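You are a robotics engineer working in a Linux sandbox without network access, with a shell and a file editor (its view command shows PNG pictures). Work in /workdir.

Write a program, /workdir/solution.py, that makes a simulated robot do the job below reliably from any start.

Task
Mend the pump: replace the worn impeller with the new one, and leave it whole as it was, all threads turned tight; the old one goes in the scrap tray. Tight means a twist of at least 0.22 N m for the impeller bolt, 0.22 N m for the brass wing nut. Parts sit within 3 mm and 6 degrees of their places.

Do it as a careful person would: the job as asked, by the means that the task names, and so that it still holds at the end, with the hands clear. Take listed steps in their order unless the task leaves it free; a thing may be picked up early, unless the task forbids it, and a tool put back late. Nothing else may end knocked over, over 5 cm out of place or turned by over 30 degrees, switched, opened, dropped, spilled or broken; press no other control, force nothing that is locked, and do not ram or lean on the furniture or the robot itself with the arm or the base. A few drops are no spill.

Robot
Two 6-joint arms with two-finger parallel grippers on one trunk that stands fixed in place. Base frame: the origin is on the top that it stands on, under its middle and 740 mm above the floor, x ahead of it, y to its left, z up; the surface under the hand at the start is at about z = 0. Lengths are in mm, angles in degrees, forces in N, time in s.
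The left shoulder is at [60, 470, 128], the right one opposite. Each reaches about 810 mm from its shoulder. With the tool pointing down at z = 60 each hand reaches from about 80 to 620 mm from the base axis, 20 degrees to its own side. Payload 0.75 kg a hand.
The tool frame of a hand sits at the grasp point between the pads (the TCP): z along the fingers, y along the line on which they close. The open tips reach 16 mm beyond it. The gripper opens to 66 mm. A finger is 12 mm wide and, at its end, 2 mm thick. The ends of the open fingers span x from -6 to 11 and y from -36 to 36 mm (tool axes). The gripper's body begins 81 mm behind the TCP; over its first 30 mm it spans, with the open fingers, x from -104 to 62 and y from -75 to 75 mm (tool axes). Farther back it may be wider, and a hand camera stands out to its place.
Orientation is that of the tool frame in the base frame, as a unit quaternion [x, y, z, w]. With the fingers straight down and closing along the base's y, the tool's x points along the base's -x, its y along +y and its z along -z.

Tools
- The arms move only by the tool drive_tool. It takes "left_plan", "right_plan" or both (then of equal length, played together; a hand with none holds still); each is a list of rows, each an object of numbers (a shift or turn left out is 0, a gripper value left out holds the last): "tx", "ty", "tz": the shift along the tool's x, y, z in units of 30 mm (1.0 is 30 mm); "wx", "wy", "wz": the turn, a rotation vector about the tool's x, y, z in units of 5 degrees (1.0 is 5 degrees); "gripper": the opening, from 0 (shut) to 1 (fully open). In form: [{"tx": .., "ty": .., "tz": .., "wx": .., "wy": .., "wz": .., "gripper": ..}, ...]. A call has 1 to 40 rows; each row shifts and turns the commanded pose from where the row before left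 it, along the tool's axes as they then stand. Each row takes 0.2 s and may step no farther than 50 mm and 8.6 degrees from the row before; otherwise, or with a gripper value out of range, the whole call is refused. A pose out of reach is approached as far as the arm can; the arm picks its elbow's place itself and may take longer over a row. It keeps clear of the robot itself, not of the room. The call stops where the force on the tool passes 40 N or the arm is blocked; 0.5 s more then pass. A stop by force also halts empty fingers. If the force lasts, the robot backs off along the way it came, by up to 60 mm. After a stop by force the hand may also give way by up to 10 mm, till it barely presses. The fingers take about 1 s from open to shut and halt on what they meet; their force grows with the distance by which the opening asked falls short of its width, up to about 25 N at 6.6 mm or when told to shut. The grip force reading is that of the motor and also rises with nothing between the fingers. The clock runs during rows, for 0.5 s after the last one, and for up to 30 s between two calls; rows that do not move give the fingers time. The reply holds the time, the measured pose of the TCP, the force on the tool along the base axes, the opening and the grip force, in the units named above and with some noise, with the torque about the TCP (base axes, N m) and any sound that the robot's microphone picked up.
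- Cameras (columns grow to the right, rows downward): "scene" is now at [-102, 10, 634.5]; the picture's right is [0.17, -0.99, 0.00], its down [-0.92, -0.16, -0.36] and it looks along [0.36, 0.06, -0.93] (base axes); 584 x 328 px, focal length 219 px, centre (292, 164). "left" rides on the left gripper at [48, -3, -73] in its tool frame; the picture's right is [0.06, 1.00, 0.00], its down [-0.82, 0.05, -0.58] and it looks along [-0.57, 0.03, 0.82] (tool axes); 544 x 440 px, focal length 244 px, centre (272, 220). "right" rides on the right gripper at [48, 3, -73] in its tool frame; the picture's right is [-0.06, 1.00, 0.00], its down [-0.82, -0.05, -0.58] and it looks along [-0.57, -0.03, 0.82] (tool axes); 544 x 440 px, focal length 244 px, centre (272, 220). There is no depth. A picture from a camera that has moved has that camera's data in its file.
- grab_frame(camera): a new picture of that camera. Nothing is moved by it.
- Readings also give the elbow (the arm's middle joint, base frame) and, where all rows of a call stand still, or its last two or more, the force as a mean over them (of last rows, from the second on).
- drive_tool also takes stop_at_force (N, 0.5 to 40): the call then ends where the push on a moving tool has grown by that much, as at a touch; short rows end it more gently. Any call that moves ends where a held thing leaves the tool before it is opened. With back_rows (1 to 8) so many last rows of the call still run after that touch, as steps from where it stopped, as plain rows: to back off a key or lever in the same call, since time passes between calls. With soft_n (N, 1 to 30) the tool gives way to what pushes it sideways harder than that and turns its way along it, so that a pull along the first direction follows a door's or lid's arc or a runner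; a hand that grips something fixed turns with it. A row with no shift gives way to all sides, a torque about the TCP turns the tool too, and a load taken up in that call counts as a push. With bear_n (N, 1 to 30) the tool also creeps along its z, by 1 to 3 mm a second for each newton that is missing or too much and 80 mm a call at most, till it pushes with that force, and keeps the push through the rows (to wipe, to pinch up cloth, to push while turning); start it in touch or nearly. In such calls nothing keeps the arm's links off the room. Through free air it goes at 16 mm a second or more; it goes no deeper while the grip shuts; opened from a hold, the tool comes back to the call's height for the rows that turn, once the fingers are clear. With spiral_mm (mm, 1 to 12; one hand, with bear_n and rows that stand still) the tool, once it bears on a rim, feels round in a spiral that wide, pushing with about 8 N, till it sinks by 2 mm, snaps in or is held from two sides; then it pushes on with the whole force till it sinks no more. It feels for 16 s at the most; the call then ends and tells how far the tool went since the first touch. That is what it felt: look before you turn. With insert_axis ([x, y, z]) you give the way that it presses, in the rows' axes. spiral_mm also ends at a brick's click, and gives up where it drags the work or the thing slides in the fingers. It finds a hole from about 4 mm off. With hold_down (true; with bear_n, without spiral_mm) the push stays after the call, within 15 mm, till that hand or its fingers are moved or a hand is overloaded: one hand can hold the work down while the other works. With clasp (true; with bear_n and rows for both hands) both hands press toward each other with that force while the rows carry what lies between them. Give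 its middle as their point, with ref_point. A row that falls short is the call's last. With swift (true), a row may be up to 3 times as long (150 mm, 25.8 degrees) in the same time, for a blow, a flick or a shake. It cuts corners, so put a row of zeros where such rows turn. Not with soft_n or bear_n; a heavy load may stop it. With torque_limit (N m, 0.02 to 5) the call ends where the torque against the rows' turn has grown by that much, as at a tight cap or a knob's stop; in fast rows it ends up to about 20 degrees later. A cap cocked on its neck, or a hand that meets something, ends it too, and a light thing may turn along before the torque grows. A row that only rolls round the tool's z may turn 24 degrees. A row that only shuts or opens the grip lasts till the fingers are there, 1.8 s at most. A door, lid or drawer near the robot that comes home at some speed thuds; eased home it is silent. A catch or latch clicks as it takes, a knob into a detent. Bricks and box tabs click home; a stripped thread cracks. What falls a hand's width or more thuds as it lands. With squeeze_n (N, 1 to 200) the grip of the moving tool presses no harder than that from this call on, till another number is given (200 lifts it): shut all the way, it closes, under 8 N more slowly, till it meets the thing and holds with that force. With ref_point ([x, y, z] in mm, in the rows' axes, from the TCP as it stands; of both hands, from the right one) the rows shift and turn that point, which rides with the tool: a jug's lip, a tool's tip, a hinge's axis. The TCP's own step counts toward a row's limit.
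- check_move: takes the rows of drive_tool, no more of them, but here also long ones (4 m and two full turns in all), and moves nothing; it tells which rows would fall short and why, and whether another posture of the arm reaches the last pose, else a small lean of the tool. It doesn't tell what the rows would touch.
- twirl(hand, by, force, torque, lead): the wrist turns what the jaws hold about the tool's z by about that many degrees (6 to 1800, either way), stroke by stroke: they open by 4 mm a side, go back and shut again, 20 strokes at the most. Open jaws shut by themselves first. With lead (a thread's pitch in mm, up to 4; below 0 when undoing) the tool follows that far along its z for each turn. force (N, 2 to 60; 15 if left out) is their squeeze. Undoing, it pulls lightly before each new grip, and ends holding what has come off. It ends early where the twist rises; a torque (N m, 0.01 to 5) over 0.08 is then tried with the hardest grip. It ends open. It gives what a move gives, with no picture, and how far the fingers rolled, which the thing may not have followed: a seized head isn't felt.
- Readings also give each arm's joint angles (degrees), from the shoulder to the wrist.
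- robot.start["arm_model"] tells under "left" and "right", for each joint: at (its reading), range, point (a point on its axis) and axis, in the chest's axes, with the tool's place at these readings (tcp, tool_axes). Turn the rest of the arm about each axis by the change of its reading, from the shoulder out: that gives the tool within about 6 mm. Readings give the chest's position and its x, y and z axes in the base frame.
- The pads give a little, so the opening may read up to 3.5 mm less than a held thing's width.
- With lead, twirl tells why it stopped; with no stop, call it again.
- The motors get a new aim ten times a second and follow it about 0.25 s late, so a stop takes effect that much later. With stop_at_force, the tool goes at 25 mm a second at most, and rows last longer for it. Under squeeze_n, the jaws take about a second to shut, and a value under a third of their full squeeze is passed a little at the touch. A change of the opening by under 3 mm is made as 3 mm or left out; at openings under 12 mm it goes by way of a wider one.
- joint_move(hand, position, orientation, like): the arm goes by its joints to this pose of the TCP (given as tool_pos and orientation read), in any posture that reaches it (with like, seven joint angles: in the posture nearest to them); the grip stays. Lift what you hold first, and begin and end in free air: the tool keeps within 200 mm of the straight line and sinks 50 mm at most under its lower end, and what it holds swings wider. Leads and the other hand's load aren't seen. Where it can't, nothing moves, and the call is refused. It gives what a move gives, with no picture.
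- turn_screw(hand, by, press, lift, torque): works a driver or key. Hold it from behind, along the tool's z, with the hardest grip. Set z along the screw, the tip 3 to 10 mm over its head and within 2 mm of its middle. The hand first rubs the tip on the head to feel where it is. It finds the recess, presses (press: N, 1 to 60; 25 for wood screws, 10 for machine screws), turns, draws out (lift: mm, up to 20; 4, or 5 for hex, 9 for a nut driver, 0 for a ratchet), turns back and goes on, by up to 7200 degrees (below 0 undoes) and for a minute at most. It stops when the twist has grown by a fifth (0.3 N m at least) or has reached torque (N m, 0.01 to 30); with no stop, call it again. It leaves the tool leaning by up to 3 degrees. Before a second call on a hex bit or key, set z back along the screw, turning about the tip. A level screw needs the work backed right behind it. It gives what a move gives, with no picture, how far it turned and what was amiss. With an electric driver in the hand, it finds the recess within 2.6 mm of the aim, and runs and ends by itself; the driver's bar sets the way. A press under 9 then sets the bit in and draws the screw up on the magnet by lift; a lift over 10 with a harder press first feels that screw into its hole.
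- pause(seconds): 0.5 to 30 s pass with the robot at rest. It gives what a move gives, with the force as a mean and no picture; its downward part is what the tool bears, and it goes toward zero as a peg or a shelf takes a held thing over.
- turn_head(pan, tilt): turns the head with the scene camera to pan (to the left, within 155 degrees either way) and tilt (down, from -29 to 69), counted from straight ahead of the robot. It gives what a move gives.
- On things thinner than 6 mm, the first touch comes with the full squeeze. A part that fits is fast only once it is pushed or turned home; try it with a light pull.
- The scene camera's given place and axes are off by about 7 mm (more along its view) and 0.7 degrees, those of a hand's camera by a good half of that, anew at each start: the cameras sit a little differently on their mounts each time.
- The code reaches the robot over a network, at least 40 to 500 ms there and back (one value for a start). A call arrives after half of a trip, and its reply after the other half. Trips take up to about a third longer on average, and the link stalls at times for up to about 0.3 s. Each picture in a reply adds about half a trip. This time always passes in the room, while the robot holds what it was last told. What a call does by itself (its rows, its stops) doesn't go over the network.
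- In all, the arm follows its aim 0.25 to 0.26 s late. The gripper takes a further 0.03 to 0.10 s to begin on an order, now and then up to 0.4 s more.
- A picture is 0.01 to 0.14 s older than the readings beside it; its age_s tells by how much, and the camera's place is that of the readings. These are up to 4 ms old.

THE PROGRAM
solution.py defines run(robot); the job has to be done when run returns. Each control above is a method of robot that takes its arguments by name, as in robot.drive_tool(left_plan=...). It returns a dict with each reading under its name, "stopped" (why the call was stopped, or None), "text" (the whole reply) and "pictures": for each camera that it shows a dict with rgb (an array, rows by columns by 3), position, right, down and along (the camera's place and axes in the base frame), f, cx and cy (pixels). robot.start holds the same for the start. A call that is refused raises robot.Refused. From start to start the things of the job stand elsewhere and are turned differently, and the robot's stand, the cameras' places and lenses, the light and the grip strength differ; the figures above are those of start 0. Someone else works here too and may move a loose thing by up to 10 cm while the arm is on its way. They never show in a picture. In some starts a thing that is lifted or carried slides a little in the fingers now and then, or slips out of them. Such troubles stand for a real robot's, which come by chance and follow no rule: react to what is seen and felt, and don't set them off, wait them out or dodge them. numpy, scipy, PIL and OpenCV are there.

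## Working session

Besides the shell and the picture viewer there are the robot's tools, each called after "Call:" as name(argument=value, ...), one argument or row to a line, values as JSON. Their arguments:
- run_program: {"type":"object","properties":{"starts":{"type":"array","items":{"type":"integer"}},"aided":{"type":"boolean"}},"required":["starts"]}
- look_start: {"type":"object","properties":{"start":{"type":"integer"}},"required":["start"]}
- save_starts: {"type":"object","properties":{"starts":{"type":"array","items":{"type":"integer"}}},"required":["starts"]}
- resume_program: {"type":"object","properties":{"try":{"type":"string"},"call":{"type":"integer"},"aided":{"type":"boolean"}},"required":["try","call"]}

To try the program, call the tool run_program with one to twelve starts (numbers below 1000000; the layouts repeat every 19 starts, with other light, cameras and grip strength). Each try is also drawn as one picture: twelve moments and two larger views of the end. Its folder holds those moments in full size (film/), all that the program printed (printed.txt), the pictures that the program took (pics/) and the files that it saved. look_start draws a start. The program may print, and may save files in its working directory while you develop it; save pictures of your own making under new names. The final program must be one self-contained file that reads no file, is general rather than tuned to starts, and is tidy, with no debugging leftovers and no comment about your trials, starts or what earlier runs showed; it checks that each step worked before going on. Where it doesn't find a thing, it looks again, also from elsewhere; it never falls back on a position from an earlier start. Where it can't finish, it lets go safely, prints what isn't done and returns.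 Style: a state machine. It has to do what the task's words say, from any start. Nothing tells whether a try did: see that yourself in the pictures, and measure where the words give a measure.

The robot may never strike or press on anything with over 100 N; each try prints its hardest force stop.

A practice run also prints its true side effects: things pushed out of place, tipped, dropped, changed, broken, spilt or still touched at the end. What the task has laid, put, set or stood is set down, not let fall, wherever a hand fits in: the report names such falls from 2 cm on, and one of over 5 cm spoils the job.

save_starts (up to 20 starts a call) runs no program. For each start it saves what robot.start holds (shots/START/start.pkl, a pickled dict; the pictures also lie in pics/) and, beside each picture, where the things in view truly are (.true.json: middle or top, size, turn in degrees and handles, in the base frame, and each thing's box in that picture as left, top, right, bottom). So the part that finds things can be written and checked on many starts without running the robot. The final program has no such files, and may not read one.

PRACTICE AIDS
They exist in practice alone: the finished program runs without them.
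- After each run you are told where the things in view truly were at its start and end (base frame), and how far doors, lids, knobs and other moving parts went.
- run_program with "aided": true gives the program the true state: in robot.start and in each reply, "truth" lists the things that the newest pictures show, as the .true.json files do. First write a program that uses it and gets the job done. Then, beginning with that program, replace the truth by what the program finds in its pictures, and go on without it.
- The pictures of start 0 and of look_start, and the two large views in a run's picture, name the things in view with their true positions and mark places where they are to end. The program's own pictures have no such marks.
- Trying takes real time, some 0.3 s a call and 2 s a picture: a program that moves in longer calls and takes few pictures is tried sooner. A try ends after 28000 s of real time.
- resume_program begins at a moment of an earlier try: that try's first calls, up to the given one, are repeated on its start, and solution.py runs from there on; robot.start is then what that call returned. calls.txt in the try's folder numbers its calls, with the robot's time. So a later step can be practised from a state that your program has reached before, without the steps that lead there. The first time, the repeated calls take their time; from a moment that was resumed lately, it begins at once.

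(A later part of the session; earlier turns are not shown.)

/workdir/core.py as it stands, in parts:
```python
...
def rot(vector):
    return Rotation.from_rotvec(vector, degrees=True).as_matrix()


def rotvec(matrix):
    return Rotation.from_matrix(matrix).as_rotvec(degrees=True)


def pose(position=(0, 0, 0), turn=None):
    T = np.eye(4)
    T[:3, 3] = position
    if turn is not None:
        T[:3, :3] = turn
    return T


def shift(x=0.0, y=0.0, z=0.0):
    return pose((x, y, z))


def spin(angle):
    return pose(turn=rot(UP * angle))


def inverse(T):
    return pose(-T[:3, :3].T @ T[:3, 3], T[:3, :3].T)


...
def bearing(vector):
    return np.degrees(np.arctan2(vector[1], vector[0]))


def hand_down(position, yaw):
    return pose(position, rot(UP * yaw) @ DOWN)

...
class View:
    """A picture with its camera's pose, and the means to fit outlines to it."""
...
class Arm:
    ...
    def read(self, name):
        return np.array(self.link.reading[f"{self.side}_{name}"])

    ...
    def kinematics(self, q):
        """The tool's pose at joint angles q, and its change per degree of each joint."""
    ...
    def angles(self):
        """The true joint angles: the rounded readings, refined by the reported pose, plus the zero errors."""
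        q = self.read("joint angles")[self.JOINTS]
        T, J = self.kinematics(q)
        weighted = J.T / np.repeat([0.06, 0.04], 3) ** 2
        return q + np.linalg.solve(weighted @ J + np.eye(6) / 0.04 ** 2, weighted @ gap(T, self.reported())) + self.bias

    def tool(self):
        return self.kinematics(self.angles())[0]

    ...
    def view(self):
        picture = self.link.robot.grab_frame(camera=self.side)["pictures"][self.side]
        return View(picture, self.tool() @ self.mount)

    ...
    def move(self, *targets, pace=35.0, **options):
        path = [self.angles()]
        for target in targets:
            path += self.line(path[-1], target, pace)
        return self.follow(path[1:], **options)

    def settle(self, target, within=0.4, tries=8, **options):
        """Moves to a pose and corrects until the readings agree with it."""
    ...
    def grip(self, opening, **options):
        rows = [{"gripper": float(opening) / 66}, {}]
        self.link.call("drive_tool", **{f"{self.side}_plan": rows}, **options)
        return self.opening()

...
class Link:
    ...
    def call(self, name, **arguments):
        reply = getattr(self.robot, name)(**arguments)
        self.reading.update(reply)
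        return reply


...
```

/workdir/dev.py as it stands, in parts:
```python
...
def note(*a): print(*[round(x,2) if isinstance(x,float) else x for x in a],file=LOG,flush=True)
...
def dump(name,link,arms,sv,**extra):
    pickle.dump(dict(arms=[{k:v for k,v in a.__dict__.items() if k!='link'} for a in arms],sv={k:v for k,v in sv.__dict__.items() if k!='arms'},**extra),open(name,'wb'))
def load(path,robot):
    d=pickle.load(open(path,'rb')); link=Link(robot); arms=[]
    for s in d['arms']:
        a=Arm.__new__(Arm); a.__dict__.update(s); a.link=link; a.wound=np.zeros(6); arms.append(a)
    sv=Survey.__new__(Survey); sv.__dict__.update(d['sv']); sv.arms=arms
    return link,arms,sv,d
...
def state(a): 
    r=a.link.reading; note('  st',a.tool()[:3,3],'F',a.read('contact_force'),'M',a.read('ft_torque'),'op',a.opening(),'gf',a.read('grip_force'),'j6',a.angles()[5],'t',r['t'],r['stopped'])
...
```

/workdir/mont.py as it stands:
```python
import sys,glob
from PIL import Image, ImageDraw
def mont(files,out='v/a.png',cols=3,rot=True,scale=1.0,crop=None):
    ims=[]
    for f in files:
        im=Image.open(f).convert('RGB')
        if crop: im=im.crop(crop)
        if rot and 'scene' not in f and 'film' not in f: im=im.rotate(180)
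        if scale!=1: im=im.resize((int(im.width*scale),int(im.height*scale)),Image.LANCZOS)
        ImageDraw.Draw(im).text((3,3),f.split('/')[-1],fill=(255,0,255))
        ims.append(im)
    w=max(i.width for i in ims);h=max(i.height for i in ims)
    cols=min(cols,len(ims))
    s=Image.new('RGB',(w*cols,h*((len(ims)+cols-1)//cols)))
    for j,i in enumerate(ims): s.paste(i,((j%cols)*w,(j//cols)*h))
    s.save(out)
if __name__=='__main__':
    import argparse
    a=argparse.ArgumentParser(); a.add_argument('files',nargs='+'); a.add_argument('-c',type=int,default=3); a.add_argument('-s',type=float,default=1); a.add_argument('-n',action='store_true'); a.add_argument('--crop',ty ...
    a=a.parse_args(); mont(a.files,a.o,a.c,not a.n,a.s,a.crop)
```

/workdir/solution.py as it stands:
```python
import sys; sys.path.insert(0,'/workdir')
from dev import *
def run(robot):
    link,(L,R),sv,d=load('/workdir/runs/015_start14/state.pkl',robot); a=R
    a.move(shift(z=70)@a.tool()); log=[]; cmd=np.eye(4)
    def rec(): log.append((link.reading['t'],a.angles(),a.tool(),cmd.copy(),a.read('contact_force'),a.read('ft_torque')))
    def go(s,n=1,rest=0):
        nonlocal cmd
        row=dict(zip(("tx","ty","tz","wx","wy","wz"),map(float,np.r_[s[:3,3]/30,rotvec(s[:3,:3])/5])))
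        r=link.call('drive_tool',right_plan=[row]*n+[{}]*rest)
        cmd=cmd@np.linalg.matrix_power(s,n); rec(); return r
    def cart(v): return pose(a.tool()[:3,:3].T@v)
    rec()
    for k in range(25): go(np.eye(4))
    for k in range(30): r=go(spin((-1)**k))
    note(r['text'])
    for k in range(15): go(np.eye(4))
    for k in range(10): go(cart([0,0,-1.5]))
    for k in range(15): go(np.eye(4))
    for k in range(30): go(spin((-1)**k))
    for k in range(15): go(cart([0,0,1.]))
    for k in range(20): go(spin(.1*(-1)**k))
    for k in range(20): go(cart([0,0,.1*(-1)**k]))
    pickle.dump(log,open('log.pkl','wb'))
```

View /workdir/start0/pics/000_scene.png

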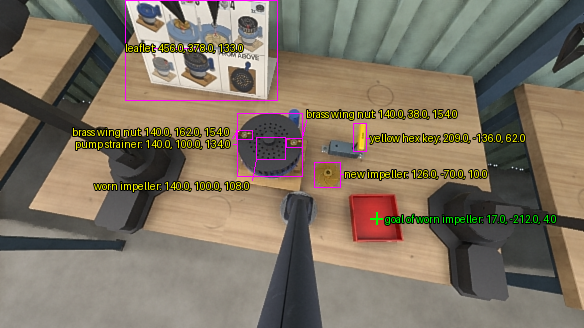

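```bash
cd /workdir; cat shots/14/pics/000_scene.true.json | python -m json.tool --compact | head -c 5000; echo; ls runs; ls runs/019_start14 runs/019_start14/pics | head -60; cat vis0.py
```

```text
{"time_s":0.0,"things":[{"name":"new impeller","centre":[122.0,-127.0,10.0],"size":[80.0,80.0,20.0],"yaw":-100.0,"tilt":0,"foot_top_z":[0.0,20.0],"box":[318,188,343,212]},{"name":"pump strainer","centre":[190.0,50.0,134.0],"size":[164.0,164.0,52.0],"yaw":-90.0,"tilt":0,"foot_top_z":[108.0,160.0],"box":[245,139,303,193]},{"name":"brass wing nut","centre":[190.0,112.0,154.0],"size":[39.0,16.0,24.0],"yaw":-90.0,"tilt":0,"foot_top_z":[142.0,166.0],"box":[244,158,259,165]},{"name":"brass wing nut","centre":[190.0,-12.0,154.0],"size":[39.0,16.0,24.0],"yaw":-90.0,"tilt":0,"foot_top_z":[142.0,166.0],"box":[289,157,303,164]},{"name":"worn impeller","centre":[190.0,50.0,108.0],"size":[80.0,80.0,20.0],"yaw":-90.0,"tilt":0,"foot_top_z":[98.0,118.0],"box":[262,162,288,178]},{"name":"scrap tray","top":[63.0,-282.0,4.0],"size":[116.0,116.0],"yaw":75.0},{"name":"yellow hex key","centre":[259.0,-186.0,62.0],"size":[78.0,15.0,116.0],"yaw":0.0,"tilt":2,"foot_top_z":[3.0,121.0],"box":[344,136,355,160]},{"name":"leaflet","centre":[446.0,203.0,133.0],"size":[420.0,193.0,265.0],"yaw":-88.0,"tilt":0,"foot_top_z":[0.0,265.0],"box":[153,55,293,146]},{"name":"scrap tray","centre":[63.0,-282.0,15.0],"size":[125.0,125.0,30.0],"yaw":-105.0,"tilt":0,"foot_top_z":[0.0,30.0],"box":[360,192,407,242]}]}

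002_start1
003_start14
004_start14
004_start15
004_start2
005_start14
005_start15
005_start2
006_start14
007_start14
008_start14
009_start14
010_start14
011_start14
012_start14
013_start14
014_start14
015_start14
016_start14
017_start14
018_start14
019_start14
020_start14
021_start14
022_start14
023_start14
024_start14
025_start14
026_start14
runs/019_start14:
calls.txt
film
film.png
log.txt
pics
printed.txt
solution.py

runs/019_start14/pics:
362_right.json
362_right.png
370_left.json
370_left.png
371_right.json
371_right.png
380_left.json
380_left.png
381_right.json
381_right.png
389_left.json
389_left.png
390_right.json
390_right.png
397_left.json
397_left.png
398_right.json
398_right.png
414_left.json
414_left.png
415_right.json
415_right.png
426_left.json
426_left.png
427_right.json
427_right.png
434_left.json
434_left.png
435_right.json
435_right.png
443_left.json
443_left.png
444_right.json
444_right.png
import numpy as np, cv2, pickle
from scipy.spatial.transform import Rotation as Rot
np.set_printoptions(precision=2, suppress=True, linewidth=200)
def camof(pic):
    R=np.array([pic['right'],pic['down'],pic['along']],float).T
    u,s,vt=np.linalg.svd(R); return np.array(pic['position'],float),u@vt
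def proj(P,C,R,pic):
    q=(np.asarray(P,float)-C)@R
    return np.stack([pic['cx']+pic['f']*q[...,0]/q[...,2],pic['cy']+pic['f']*q[...,1]/q[...,2]],-1)
def rect(pic,C,R,c,z,half=100,res=0.4):
    g=np.arange(-half,half,res)
    X,Y=np.meshgrid(-g,-g,indexing='ij')
    P=np.stack([c[0]+X,c[1]+Y,np.full_like(X,z)],-1)
    uv=proj(P,C,R,pic).astype(np.float32)
    return cv2.remap(pic['rgb'],uv[...,0],uv[...,1],cv2.INTER_CUBIC)
def show(ims,cols=3,out='v/a.png'):
    h=max(i.shape[0] for i in ims);w=max(i.shape[1] for i in ims)
    s=np.zeros((h*((len(ims)+cols-1)//cols),w*cols,3),np.uint8)
    for j,i in enumerate(ims):
        if i.ndim==2: i=np.dstack([i]*3)
        s[(j//cols)*h:(j//cols)*h+i.shape[0],(j%cols)*w:(j%cols)*w+i.shape[1]]=i
    cv2.imwrite(out,s[...,::-1])

def circle(r,z,n,c=(0,0),sign=0,a0=0,a1=360):
    a=np.radians(a0+(np.arange(n)+.5)*(a1-a0)/n)
    P=np.stack([c[0]+r*np.cos(a),c[1]+r*np.sin(a),np.full(n,float(z))],1)
    N=np.stack([np.cos(a),np.sin(a),np.zeros(n)],1)
    T=np.stack([-np.sin(a),np.cos(a),np.zeros(n)],1)
    return np.hstack([P,T,N,np.full((n,1),sign)])
def holes(rr=(26.4,37.6,49)):
    H=[]
    for r,n in zip(rr,(12,18,22)):
        for i in range(n):
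            if n==22 and i%11==0: continue
            a=2*np.pi*i/n+np.pi/2; H.append((r*np.cos(a),r*np.sin(a)))
    return np.array(H)
def strainer(rr=(26.4,37.6,49),rh=2.75,R=82):
    return np.vstack([circle(rh,0,8,c,1) for c in holes(rr)]+[circle(R,0,120,sign=1)])
def prep(pic,s=0.7):
    return cv2.GaussianBlur(np.log(pic['rgb'].astype(np.float32)+12),(0,0),s)
def samp(img,uv):
    sh=uv.shape[:-1]; uv=uv.reshape(-1,sh[-1],2).astype(np.float32)
    return cv2.remap(img,uv[...,0]-.5,uv[...,1]-.5,cv2.INTER_LINEAR,borderMode=cv2.BORDER_REPLICATE).reshape(*sh,-1)
def pn(M,p,Ro,C,R,pic):
    P=M[:,:3]@Ro.T+p
    uv=proj(P,C,R,pic); t=proj(P+.05*M[:,3:6]@Ro.T,C,R,pic)-uv; o=proj(P+.05*M[:,6:9]@Ro.T,C,R,pic)-uv
    n=np.stack([t[:,1],-t[:,0]],1); n/=np.linalg.norm(n,axis=1,keepdims=True)+1e-12
    n*=np.where((n*o).sum(1)<0,-1,1)[:,None]
    return P,uv,n
def edges(img,uv,n,sign,w,thr=0.03):
    s=np.arange(-w-1,w+1.01,.5)
    v=samp(img,uv[:,None]+n[:,None]*s[None,:,None])
    d=v[:,2:]-v[:,:-2]; s=s[1:-1]
    g=np.where(sign[:,None]!=0,sign[:,None]*d.mean(2),np.sqrt((d**2).mean(2)))
    pk=(g[:,1:-1]>=g[:,2:])&(g[:,1:-1]>g[:,:-2])
    k=np.argmax(np.where(pk,g[:,1:-1]*np.exp(-.5*(s[1:-1]/w)**2),0),1)+1; i=np.arange(len(g))
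    a,b,c=g[i,k-1],g[i,k],g[i,k+1]
    off=s[k]+.25*(a-c)/np.minimum(a-2*b+c,-1e-6)
    ok=pk[i,k-1]&(b>thr)&(uv[:,0]>3)&(uv[:,0]<img.shape[1]-3)&(uv[:,1]>3)&(uv[:,1]<img.shape[0]-3)
    return off,ok
def refine(M,p,Ro,C,R,pic,img,ws=(4,3,2,2,1.5,1.5),sp=30,sr=5):
    p0,R0=p.copy(),Ro.copy()
    for w in ws:
        P,uv,n=pn(M,p,Ro,C,R,pic)
        off,ok=edges(img,uv,n,M[:,9],w)
        J=[]
        for e in np.eye(3): J.append(((proj(P+.01*e,C,R,pic)-uv)*n).sum(1)/.01)
        for e in np.eye(3): J.append(((proj(P+.01*np.pi/180*np.cross(e,P-p),C,R,pic)-uv)*n).sum(1)/.01)
        J=np.array(J).T; x=np.zeros(6)
        L=np.diag(1/np.array([sp]*3+[sr]*3)**2); x0=np.r_[p0-p,Rot.from_matrix(R0@Ro.T).as_rotvec(degrees=True)]
        for _ in range(6):
            wt=ok/(1+((off-J@x)/(w/4))**2)**2
            x=np.linalg.solve(J.T@(J*wt[:,None])+L,J.T@(wt*off)+L@x0)
        p=p+x[:3]; Ro=Rot.from_rotvec(x[3:],degrees=True).as_matrix()@Ro
    r=off-J@x
    return p,Ro,ok&(abs(r)<.7),r,uv+n*off[:,None],n
def coarse(M,p,Ro,C,R,pic,img,span=24,step=1.5,zs=(-12,-6,0,6,12),yaws=(-3,0,3)):
    gx=cv2.Sobel(img,cv2.CV_32F,1,0).mean(2)/8; gy=cv2.Sobel(img,cv2.CV_32F,0,1).mean(2)/8
    G=np.dstack([gx,gy]); best=(-1,)
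    g=np.arange(-span,span+.1,step); D=np.stack(np.meshgrid(g,g,[0]),-1).reshape(-1,3)
    for z in zs:
      for y in yaws:
        Ry=Rot.from_euler('z',y,degrees=True).as_matrix()@Ro
        P,uv,n=pn(M,p+[0,0,z],Ry,C,R,pic)
        v=(samp(G,proj(P[None]+D[:,None],C,R,pic))*n).sum(2)
        sc=np.clip(np.where(M[:,9]!=0,v*M[:,9],abs(v)),-.1,.1).mean(1); k=sc.argmax()
        if sc[k]>best[0]: best=(sc[k],p+[0,0,z]+D[k],Ry)
    return best
def fk(am,q):
    R=np.eye(3);t=np.zeros(3);A=[];P=[]
    for i in (0,1,3,4,5,6):
        a=np.array(am['axis'][i]);a=a/np.linalg.norm(a);p=np.array(am['point'][i])+[0,0,128]
        A.append(R@a);P.append(R@p+t)
        Ri=Rot.from_rotvec(a*(q[i]-am['at'][i]),degrees=True).as_matrix()
        t=R@(p-Ri@p)+t;R=R@Ri
    return R@(np.array(am['tcp'])+[0,0,128])+t,R@np.array(am['tool_axes']).T,np.array(A),np.array(P)
def jac(am,q):
    p,R,A,P=fk(am,q); return p,R,np.array([np.r_[np.cross(a,p-pp)*np.pi/180,a] for a,pp in zip(A,P)]).T
def ik(am,q,p1,R1):
    q=np.array(q,float)
    for _ in range(20):
        p,R,J=jac(am,q); q[[0,1,3,4,5,6]]+=np.linalg.solve(J,np.r_[p1-p,Rot.from_matrix(R1@R.T).as_rotvec(degrees=True)])
    return q
def plot(series,out='v/a.png',w=1500,h=170):
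    ims=[]
    for name,ys in series:
        im=np.full((h,w,3),255,np.uint8); lo=min(np.min(y) for y in ys);hi=max(np.max(y) for y in ys)
        for y,c in zip(ys,[(255,0,0),(0,0,255),(0,160,0),(0,0,0)]):
            P=np.stack([np.linspace(5,w-5,len(y)),h-8-(np.array(y)-lo)/(hi-lo+1e-9)*(h-16)],1).astype(np.int32)
            cv2.polylines(im,[P],False,c,1,cv2.LINE_AA)
        cv2.putText(im,f'{name} {lo:.2f}..{hi:.2f}',(5,14),0,.5,(0,0,0)); im[-1]=0; ims.append(im)
    show(ims,1,out)
```

```bash
cd /workdir; cat runs/019_start14/solution.py; cat runs/019_start14/log.txt | head -80; python mont.py runs/019_start14/pics/370_left.png runs/019_start14/pics/371_right.png runs/019_start14/pics/443_left.png runs/019_start14/pics/444_right.png -c 2
```

```text
import sys; sys.path.insert(0,'/workdir')
from dev import *
H=np.vstack([circle(84,0,120),circle(46.4,0,80),circle(10,16,40)])
def run(robot):
    link,(L,R),sv,d=load('/workdir/runs/016_start14/state.pkl',robot); a=R; rel=d['rel']; c=d['c']
    def at(p,yaw): return pose(p)@spin(yaw)@inverse(rel)
    def tip(): return (a.tool()@rel)[:3,3]-c
    def down(mm,n,rest=0,**o):
        dv=a.tool()[:3,:3].T@[0,0,-mm/30/n]
        link.call('drive_tool',right_plan=[dict(zip(('tx','ty','tz'),map(float,dv)))]*n+[{}]*rest,**o); a.wound[1]=np.sign(mm)
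    shots=[]
    def both():
        v=robot.grab_frame(camera='left'); return [(t['centre'],t['yaw'],t['tilt'],t['foot_top_z']) for t in v['truth'] if t['name'] in('yellow hex key',)]
    for trial in range(8):
        a.move(at(c+[0,0,14],60))
        for k in range(12):
            a.move(at(c+[0,0,7-min(k,2)],60)); t=tip()
            if np.linalg.norm(t[:2])<.7 and t[2]>1: break
        note('trial',trial,k,t)
        for j in range(8):
            down(2,2,2); note('   ',tip(),a.read('contact_force'),a.read('ft_torque'))
            if tip()[2]<-3 or (tip()[2]<2 and a.read('contact_force')[2]>10.5): break
        note(both()); a.view()
trial 0 0 [ 0.49 -0.14  1.08]
    [0.26 0.25 0.28] [ 4.2 21.3  6.2] [-0.25  0.1  -0.03]
    [ 0.3  0.6 -0.2] [ 4.1 20.9  7.6] [-0.23  0.11 -0.04]
    [ 0.2   0.74 -0.01] [ 2.9 19.   7.3] [-0.28  0.15 -0.02]
    [ 0.12  0.67 -0.01] [ 2.9 16.7  8.2] [-0.32  0.16 -0.03]
    [ 0.16  0.86 -0.2 ] [ 3.1 17.5 11.2] [-0.37  0.23 -0.03]
[([190.0, 51.0, 188.0], 60.0, 1, [129.0, 247.0])]
trial 1 2 [-0.01 -0.19  6.93]
    [-0.71 -0.92  3.72] [3.  8.8 5.9] [-0.28  0.   -0.06]
    [-0.8  -0.86  1.11] [ 2.1 10.7  8.2] [-0.41  0.11 -0.04]
    [-0.8  -0.02  1.04] [ 2.5 13.8 10.3] [-0.43  0.21  0.  ]
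    [-0.77  0.5   1.04] [ 3.1 14.7 13.4] [-0.39  0.2  -0.03]
[([189.0, 50.0, 189.0], 60.0, 2, [130.0, 248.0])]
trial 2 0 [ 0.02  0.68 11.25]
    [0.14 0.42 7.33] [-0.1  4.1  5.1] [-0.28  0.15 -0.05]
    [0.38 0.61 4.64] [0.7 3.5 5.2] [-0.24  0.13 -0.04]
    [0.6  0.8  2.25] [0.1 4.6 6.1] [-0.3   0.11 -0.05]
    [1.17 2.41 0.86] [ 2.  15.1 15.1] [-0.41  0.24  0.01]
[([191.0, 51.0, 189.0], 61.0, 3, [129.0, 249.0])]
trial 3 1 [-0.56  0.    1.7 ]
    [-0.32 -0.11  0.9 ] [ 2.3 19.2  9.2] [-0.34  0.07 -0.06]
    [-0.26  0.28  0.95] [ 3.6 18.7  8.8] [-0.36  0.14 -0.02]
    [-0.26  0.39  0.97] [ 2.2 17.5 10.8] [-0.39  0.11 -0.05]
[([190.0, 49.0, 189.0], 60.0, 3, [129.0, 249.0])]
trial 4 5 [-0.31 -0.11  3.39]
    [-0.08  1.5   3.82] [ 3.8 18.7  5.8] [-0.3   0.17 -0.03]
    [-0.3   1.74  2.32] [ 3.2 20.2  7.6] [-0.27  0.18 -0.06]
    [-0.12  1.29  0.95] [ 3.5 20.4  7.5] [-0.24  0.14 -0.07]
    [0.23 1.83 0.87] [ 3.5 19.8  7.9] [-0.29  0.12 -0.06]
    [0.45 2.68 1.17] [ 2.2 17.6  8. ] [-0.41  0.13 -0.03]
    [0.54 2.86 1.19] [ 2.7 19.1  8.3] [-0.22  0.1  -0.04]
    [0.51 2.97 1.19] [ 2.3 15.8 10.8] [-0.37  0.12 -0.04]
[([190.0, 51.0, 189.0], 61.0, 2, [129.0, 248.0])]
trial 5 0 [-0.56 -0.14 15.27]
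    [-0.19  1.76 15.89] [-1.2 -5.5  0.1] [-0.28  0.14 -0.04]
    [ 1.03  2.95 13.9 ] [0.4 5.3 5.5] [-0.3   0.17 -0.1 ]
    [ 1.09  3.37 11.63] [0.7 6.9 6.6] [-0.22  0.14  0.  ]
    [1.35 3.07 8.5 ] [1.1 7.8 6.7] [-0.27  0.13 -0.04]
    [1.12 2.68 6.28] [0.5 1.3 2.8] [-0.26  0.12  0.  ]
    [1.12 2.67 3.77] [1.6 7.5 5.8] [-0.27  0.15  0.01]
    [1.   2.71 1.07] [0.9 8.5 8.5] [-0.43  0.2  -0.04]
    [1.61 4.2  0.78] [ 2.6 12.9 12.5] [-0.46  0.21 -0.04]
[([192.0, 52.0, 189.0], 60.0, 3, [129.0, 249.0])]
trial 6 0 [-0.16 -0.52 10.61]
    [-0.29  0.04  8.12] [1.4 3.2 5.7] [-0.26  0.08 -0.06]
    [-0.7   0.07  3.4 ] [1.3 4.1 6.4] [-0.27  0.09 -0.02]
    [-1.03  0.17  1.18] [1.4 4.5 7.6] [-0.42  0.18 -0.01]
    [-0.82  1.38  0.84] [ 1.8 12.  15.1] [-0.51  0.23 -0.08]
[([189.0, 50.0, 189.0], 60.0, 5, [128.0, 250.0])]
trial 7 0 [-0.18  0.61  9.72]
    [-0.72  0.47  5.42] [1.5 4.2 6.1] [-0.28  0.14 -0.04]
    [-0.69  0.81  2.93] [1.4 5.6 6.5] [-0.28  0.12 -0.06]
    [-0.59  0.96  1.73] [0.8 4.9 5.3] [-0.27  0.11 -0.06]
    [-0.12  1.88  0.94] [ 2.   7.6 10.6] [-0.45  0.19 -0.06]
[([190.0, 50.0, 189.0], 60.0, 5, [128.0, 250.0])]
```

View /workdir/v/a.png

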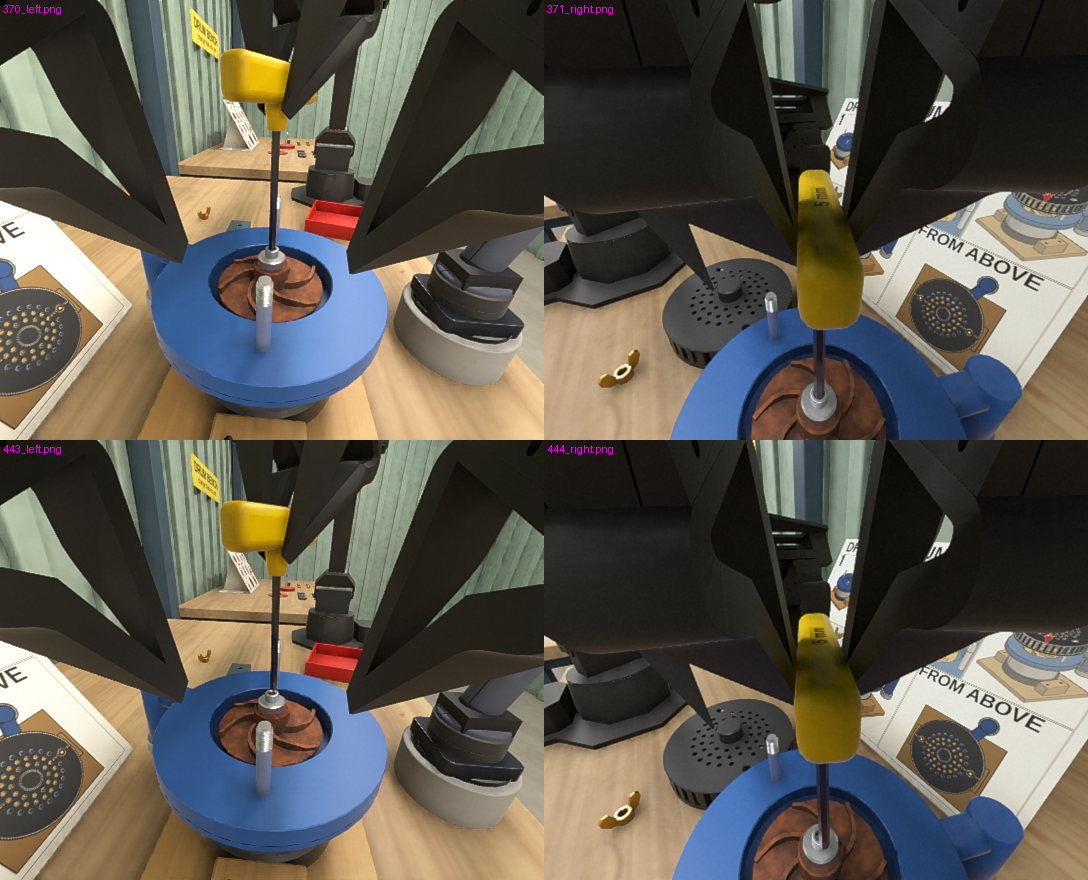

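```bash
cd /workdir; cat runs/015_start14/solution.py; cat runs/015_start14/log.txt; cat runs/016_start14/solution.py; cat runs/016_start14/log.txt | head -40; tail -5 runs/015_start14/calls.txt; cat runs/022_start14/solution.py; cat runs/022_start14/log.txt
```

```text
import sys; sys.path.insert(0,'/workdir')
from dev import *
def lean(p,yaw,th): return hand_down(p,yaw)@pose(turn=rot([0,-th,0]))
def run(robot):
    link,(L,R),sv,d=load('/workdir/runs/012_start14/state.pkl',robot); a=R
    shots=[]
    def shot(a):
        v=a.view(); shots.append((v.rgb,v.camera,v.focal,v.centre,a.tool())); 
    k=np.array([259,-186,111.0])
    a.move(lean(k+(0,0,90),0,30),rest=2); shot(a)
    a.move(lean(k+(0,0,45),0,30),rest=2); shot(a)
    a.settle(lean(k,0,30),.7); shot(a); state(a)
    a.grip(0); state(a); shot(a)
    for z in (20,40,60,150):
        a.move(lean(k+(0,0,z),0,30),pace=8,rest=2); state(a)
    shot(a); names(robot,'right','yellow hex key')
    c=sv.pump[:3,3]; az=bearing(c-a.shoulder)
    L.move(lean(c+(0,130,110),-90,0)); L.move(lean(c+(0,70,40),-90,30),rest=2)
    a.move(lean(k+(0,0,190),az,30)); a.move(lean([c[0],c[1],300],az,30),rest=2); shot(a); shot(L)
    a.settle(lean([c[0],c[1],250],az,30),.7); shot(a); shot(L)
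    names(robot,'right','yellow hex key')
    dump('state.pkl',link,[L,R],sv,shots=shots)
    settle 5 [ 0.54 -0.1   0.08  0.04  0.12  0.28]
  st [ 258.46 -185.9   110.92] F [ 4.4 12.9 -0.3] M [-0.21  0.09 -0.17] op 65.6 gf 0.0 j6 90.22 t 458.2 None
  st [ 258.33 -185.91  111.06] F [3.9 9.  0.1] M [-0.14 -0.15 -0.1 ] op 13.9 gf 32.9 j6 89.85 t 460.3 None
  st [ 259.21 -186.42  130.49] F [-0.1  0.8 -8.5] M [ 0.2  -0.02  0.16] op 13.9 gf 33.5 j6 87.3 t 462.3 None
  st [ 259.77 -186.43  150.75] F [ 0.7 -0.2 -8.7] M [ 0.23 -0.11  0.18] op 13.9 gf 33.0 j6 84.62 t 464.0 None
  st [ 258.07 -185.97  171.04] F [-0.1  0.7 -8.7] M [ 0.21 -0.13  0.08] op 13.9 gf 32.7 j6 81.74 t 465.7 None
  st [ 255.83 -184.7   261.06] F [ 1.4  0.6 -9. ] M [ 0.26 -0.17  0.11] op 13.9 gf 32.9 j6 73.5 t 469.2 None
yellow hex key [([256.0, -184.0, 212.0], 0.0, 2, [153.0, 272.0])]
    settle 7 [-0.15  0.63  1.77  0.34  0.07  0.13]
yellow hex key [([190.0, 53.0, 198.0], 76.0, 2, [139.0, 257.0])]
import sys; sys.path.insert(0,'/workdir')
from dev import *
SHAFT=np.vstack([segment((0,s*2.89,50),(0,s*2.89,2),20,(0,s,0),1) for s in (1,-1)]+[segment((-2.5,-1.2,0),(-2.5,1.2,0),6,(0,0,-1),1)])
H=np.vstack([circle(84,0,120),circle(46.4,0,80),circle(10,16,40)])
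def V(s): return View(dict(rgb=s[0],f=s[2],cx=s[3][0],cy=s[3][1]),s[1])
def run(robot):
    link,(L,R),sv,d=load('/workdir/runs/015_start14/state.pkl',robot); a=R
    S=d['shots']; v=V(S[4]); tool=S[4][4]
    K=tool@inverse(hand_down([0,0,108],0)@pose(turn=rot([0,-30,0])))
    T=v.search(SHAFT,[K],6,.4); T,s=v.fit(SHAFT,T,[5,5,.1,1,1,.1])
    tip=(inverse(tool)@T)[:3,3]; z=-tip/np.linalg.norm(tip); x=np.cross([0,1,0],z); x/=np.linalg.norm(x)
    rel=pose(tip,np.array([x,np.cross(z,x),z]).T); note(rel)
    def at(p,yaw): return pose(p)@spin(yaw)@inverse(rel)
    def st():
        K=a.tool()@rel; note(' tip',K[:3,3]-c,K[:3,2]*57.3,bearing(K[:3,0])); state(a)
    def both():
        v=robot.grab_frame(camera='left'); note([(t['name'],t['centre'],t['yaw'],t['tilt'],t['foot_top_z']) for t in v['truth'] if t['name'] in('yellow hex key','impeller bolt','worn impeller')])
    c=sv.pump[:3,3]-[0,0,11]
    a.settle(at(c+[0,0,8],60),1,tries=3)
    v=a.view(); P=sv.pump@shift(z=-34); T=v.search(H,[P],6,.5); T,s=v.fit(H,T,[5,5,1,.5,.5,.5]); c=T[:3,3]+[0,0,23]; note(s,c)
    for k in range(4):
        a.move(at(c+[0,0,3],60),rest=1); st()
    both()
    dump('state.pkl',link,[L,R],sv,rel=rel,c=c)
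    r=link.call('drive_tool',right_plan=[{}]*10,bear_n=4,insert_axis=list(map(float,-z))); a.wound[:]=0; extra(r); st(); both(); a.view()
[[-0.89 -0.01 -0.45 49.22]
 [ 0.    1.   -0.03  2.84]
 [ 0.46 -0.02 -0.89 96.3 ]
 [ 0.    0.    0.    1.  ]]
    settle 2 [ 0.47  1.04 -0.73  0.04 -0.06 -0.26]
0.76 [191.7   50.64 129.65]
 tip [-0.14  1.82  4.47] [ 0.18 -0.44 57.3 ] 60.24
  st [191.9   51.62 242.3 ] F [ 4.6 20.2  6.4] M [-0.28  0.1  -0.03] op 13.9 gf 32.0 j6 20.23 t 495.0 None
 tip [ 0.51 -0.37  4.18] [-0.28 -0.02 57.3 ] 59.85
  st [191.69  50.23 242.02] F [1.7 9.8 1.1] M [0.25 0.01 0.04] op 13.9 gf 32.6 j6 20.82 t 496.1 None
 tip [-1.62 -1.53  2.1 ] [ 0.44  0.18 57.3 ] 59.81
  st [190.92  49.44 239.94] F [-0.4  3.   2.8] M [-0.15 -0.03 -0.04] op 13.9 gf 32.9 j6 20.71 t 497.2 None
 tip [ 1.2  -0.81  4.1 ] [-0.05  0.   57.3 ] 59.72
  st [192.8   49.84 241.94] F [ -3.3 -17.4  -8.9] M [0.14 0.05 0.01] op 13.9 gf 32.8 j6 20.73 t 498.3 None
[('impeller bolt', [190.0, 50.0, 120.0], -90.0, 0, [109.0, 131.0]), ('worn impeller', [190.0, 50.0, 108.0], -90.0, 0, [98.0, 118.0]), ('yellow hex key', [191.0, 50.0, 192.0], 60.0, 1, [133.0, 251.0])]
  TEXT ["right joints allow a turn about the tool's z of: [150.0, -190.0]"]
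 tip [3.14 5.11 0.95] [-0.68 -1.4  57.28] 59.97
  st [193.55  53.1  238.74] F [ 2.1 14.8 16.4] M [-0.39  0.2   0.  ] op 13.9 gf 32.5 j6 21.1 t 501.2 None
[('impeller bolt', [190.0, 50.0, 120.0], -90.0, 0, [109.0, 131.0]), ('worn impeller', [190.0, 50.0, 108.0], -90.0, 0, [98.0, 118.0]), ('yellow hex key', [192.0, 53.0, 189.0], 60.0, 2, [130.0, 248.0])]
308 488.2 s drive_tool
309 489.3 s drive_tool
310 489.5 s grab_frame
311 489.8 s grab_frame
312 490.0 s grab_frame
import sys; sys.path.insert(0,'/workdir')
from dev import *
def lean(p,yaw,th): return hand_down(p,yaw)@pose(turn=rot([0,-th,0]))
def run(robot):
    link,(L,R),sv,d=load('/workdir/runs/021_start14/state.pkl',robot); a=L
    shots=[]
    def shot(a):
        v=a.view(); shots.append((v.rgb,v.camera,v.focal,v.centre,a.tool())); 
    def both():
        v=robot.grab_frame(camera='right'); note([(t['centre'],t['yaw'],t['tilt'],t['foot_top_z']) for t in v['truth'] if t['name'] in('yellow hex key','impeller bolt','worn impeller')])
    c=sv.pump[:3,3]-[0,0,11]; az=bearing(c-R.shoulder)
    R.move(lean(c+[-15,-60,110],az,60)); R.move(lean(c+[-20,-85,25],az,45)); R.grip(66)
    L.move(shift(z=35)@L.tool()); L.move(L.above(c+[0,0,135],0)); shot(R)
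    L.move(L.above(c+[0,0,120],90)); shot(R)
    L.settle(L.above(c+[0,0,114],0),.7); shot(R); both(); state(L)
    r=link.call('turn_screw',hand='left',by=-360,press=10,lift=5); extra(r); state(L); both(); shot(R)
    dump('state.pkl',link,[L,R],sv,shots=shots)
    settle 7 [ 0.34  0.02  2.44 -0.25  0.01 -0.01]
[([190.0, 50.0, 120.0], -90.0, 0, [109.0, 131.0]), ([190.0, 50.0, 108.0], -90.0, 0, [98.0, 118.0]), ([189.0, 49.0, 191.0], -72.0, 1, [133.0, 250.0])]
  st [192.05  51.19 242.7 ] F [  5.4 -17.7   7.4] M [ 0.3  -0.02  0.02] op 13.9 gf 32.5 j6 0.04 t 534.2 None
  TEXT ['turned: 0.0', 'stopped: the bit has slid off the head']
  st [188.48  77.94 224.67] F [-0.7  6.3 -8. ] M [-0.29 -0.08  0.02] op 13.9 gf 33.2 j6 -3.82 t 556.6 the bit has slid off the head
[([190.0, 50.0, 120.0], -90.0, 0, [109.0, 131.0]), ([190.0, 50.0, 108.0], -90.0, 0, [98.0, 118.0]), ([192.0, 48.0, 184.0], -69.0, 36, [114.0, 254.0])]
```

```bash
cd /workdir; cat >> dev.py <<'E'
def lean(p,yaw,th): return hand_down(p,yaw)@pose(turn=rot([0,-th,0]))
def row(step): return dict(zip(("tx","ty","tz","wx","wy","wz"),map(float,np.r_[step[:3,3]/30,rotvec(step[:3,:3])/5])))
def jog(a,dq,n=1,rest=0,**o):
    q=a.angles()-a.bias; dq=np.array(dq,float)
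    T=[a.kinematics(q+dq*k/n)[0] for k in range(n+1)]
    return a.link.call('drive_tool',**{a.side+'_plan':[row(inverse(T[k])@T[k+1]) for k in range(n)]+[{}]*rest},**o)
def things(robot,cam,*nm):
    v=robot.grab_frame(camera=cam); return [(t['name'][-6:],t['centre'],t['yaw'],t['tilt'],t['foot_top_z']) for t in v['truth'] if t['name'] in nm and 'centre' in t]
def snap(v,a): return (v.rgb,v.camera,v.focal,v.centre,a.tool())
def V(s): return View(dict(rgb=s[0],f=s[2],cx=s[3][0],cy=s[3][1]),s[1])
E
cat > solution.py <<'E'
import sys; sys.path.insert(0,'/workdir')
from dev import *
def run(robot):
    link,(L,R),sv,d=load('/workdir/runs/012_start14/state.pkl',robot); a=R
    shots=[]
    def shot(a): shots.append(snap(a.view(),a))
    k=np.array([259,-186,111.0]); G=lean(k,0,30)@shift(z=18)
    a.move(lean(k+(0,0,90),0,30),rest=2)
    a.move(G@shift(z=-50),rest=2)
    a.settle(G,.7,tries=3); shot(a); state(a)
    a.grip(0); state(a); shot(a)
    a.move(shift(z=60)@G,pace=8,rest=2); state(a)
    a.move(shift(z=150)@G); shot(a); note(things(robot,'right','yellow hex key'))
    c=sv.pump[:3,3]; az=bearing(c-a.shoulder)
    L.move(lean(c+(0,130,110),-90,0)); L.move(lean(c+(0,70,40),-90,30),rest=2)
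    a.move(lean(k+(0,0,190),az,30)); a.move(lean([c[0],c[1],300],az,30),rest=2)
    a.move(lean([c[0],c[1],252],az,30)@shift(z=18)); shot(a); shot(L)
    dump('state.pkl',link,[L,R],sv,shots=shots)
    rel=inverse(lean([0,0,107],0,30)@shift(z=18))
    def rec(tag): note(tag,'q',a.angles()-q0,'tip',(inverse(spin(az))@a.tool()@rel)[:3,3]-t0,'F',spin(-az)[:3,:3]@a.read('contact_force'))
    q0=a.angles(); t0=(inverse(spin(az))@a.tool()@rel)[:3,3]
    note(q0)
    for j,step,n in ((1,-.2,8),(1,.2,12),(0,.05,8),(0,-.05,10),(2,.1,8),(2,-.1,10),(3,.1,8),(3,-.1,10),(4,.1,8),(4,-.1,10),(5,.3,8),(5,-.3,10)):
        for i in range(n):
            jog(a,np.eye(6)[j]*step); rec((j+1,step))
E
grep -n "" runs/012_start14/calls.txt | tail -2
```

```text
276:276 443.3 s grab_frame
277:277 447.7 s drive_tool
```

Call:
resume_program(
  try="012_start14",
  call=277,
  aided=true,
)

```text
start 14: the program ran to its end; ended at 574 s after 129 calls; force stops 0; side effects: pump key is still touched; picture: runs/027_start14/film.png
truly, at the start (base frame, mm): new impeller middle [122.0, -127.0, 10.0], turned -100.0 degrees; pump strainer middle [190.0, 50.0, 134.0], turned -90.0 degrees; brass wing nut middle [190.0, 112.0, 154.0], turned -90.0 degrees; brass wing nut middle [190.0, -12.0, 154.0], turned -90.0 degrees; worn impeller middle [190.0, 50.0, 108.0], turned -90.0 degrees; scrap tray top [63.0, -282.0, 4.0], turned 75.0 degrees; yellow hex key middle [259.0, -186.0, 62.0], turned 0.0 degrees; leaflet middle [446.0, 203.0, 133.0], turned -88.0 degrees; scrap tray middle [63.0, -282.0, 15.0], turned -105.0 degrees
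truly, at the end (base frame, mm): new impeller middle [122.0, -127.0, 10.0], turned -100.0 degrees; pump strainer middle [185.0, 257.0, 26.0], turned -90.0 degrees; impeller bolt middle [190.0, 50.0, 120.0], turned -90.0 degrees; brass wing nut middle [58.0, 232.0, 12.0], turned -148.0 degrees; brass wing nut middle [354.0, -276.0, 12.0], turned -113.0 degrees; worn impeller middle [190.0, 50.0, 108.0], turned -90.0 degrees; scrap tray top [63.0, -282.0, 4.0], turned 75.0 degrees; yellow hex key middle [188.0, 64.0, 205.0], turned 76.0 degrees; leaflet middle [446.0, 203.0, 133.0], turned -88.0 degrees; scrap tray middle [63.0, -282.0, 15.0], turned -105.0 degrees
```

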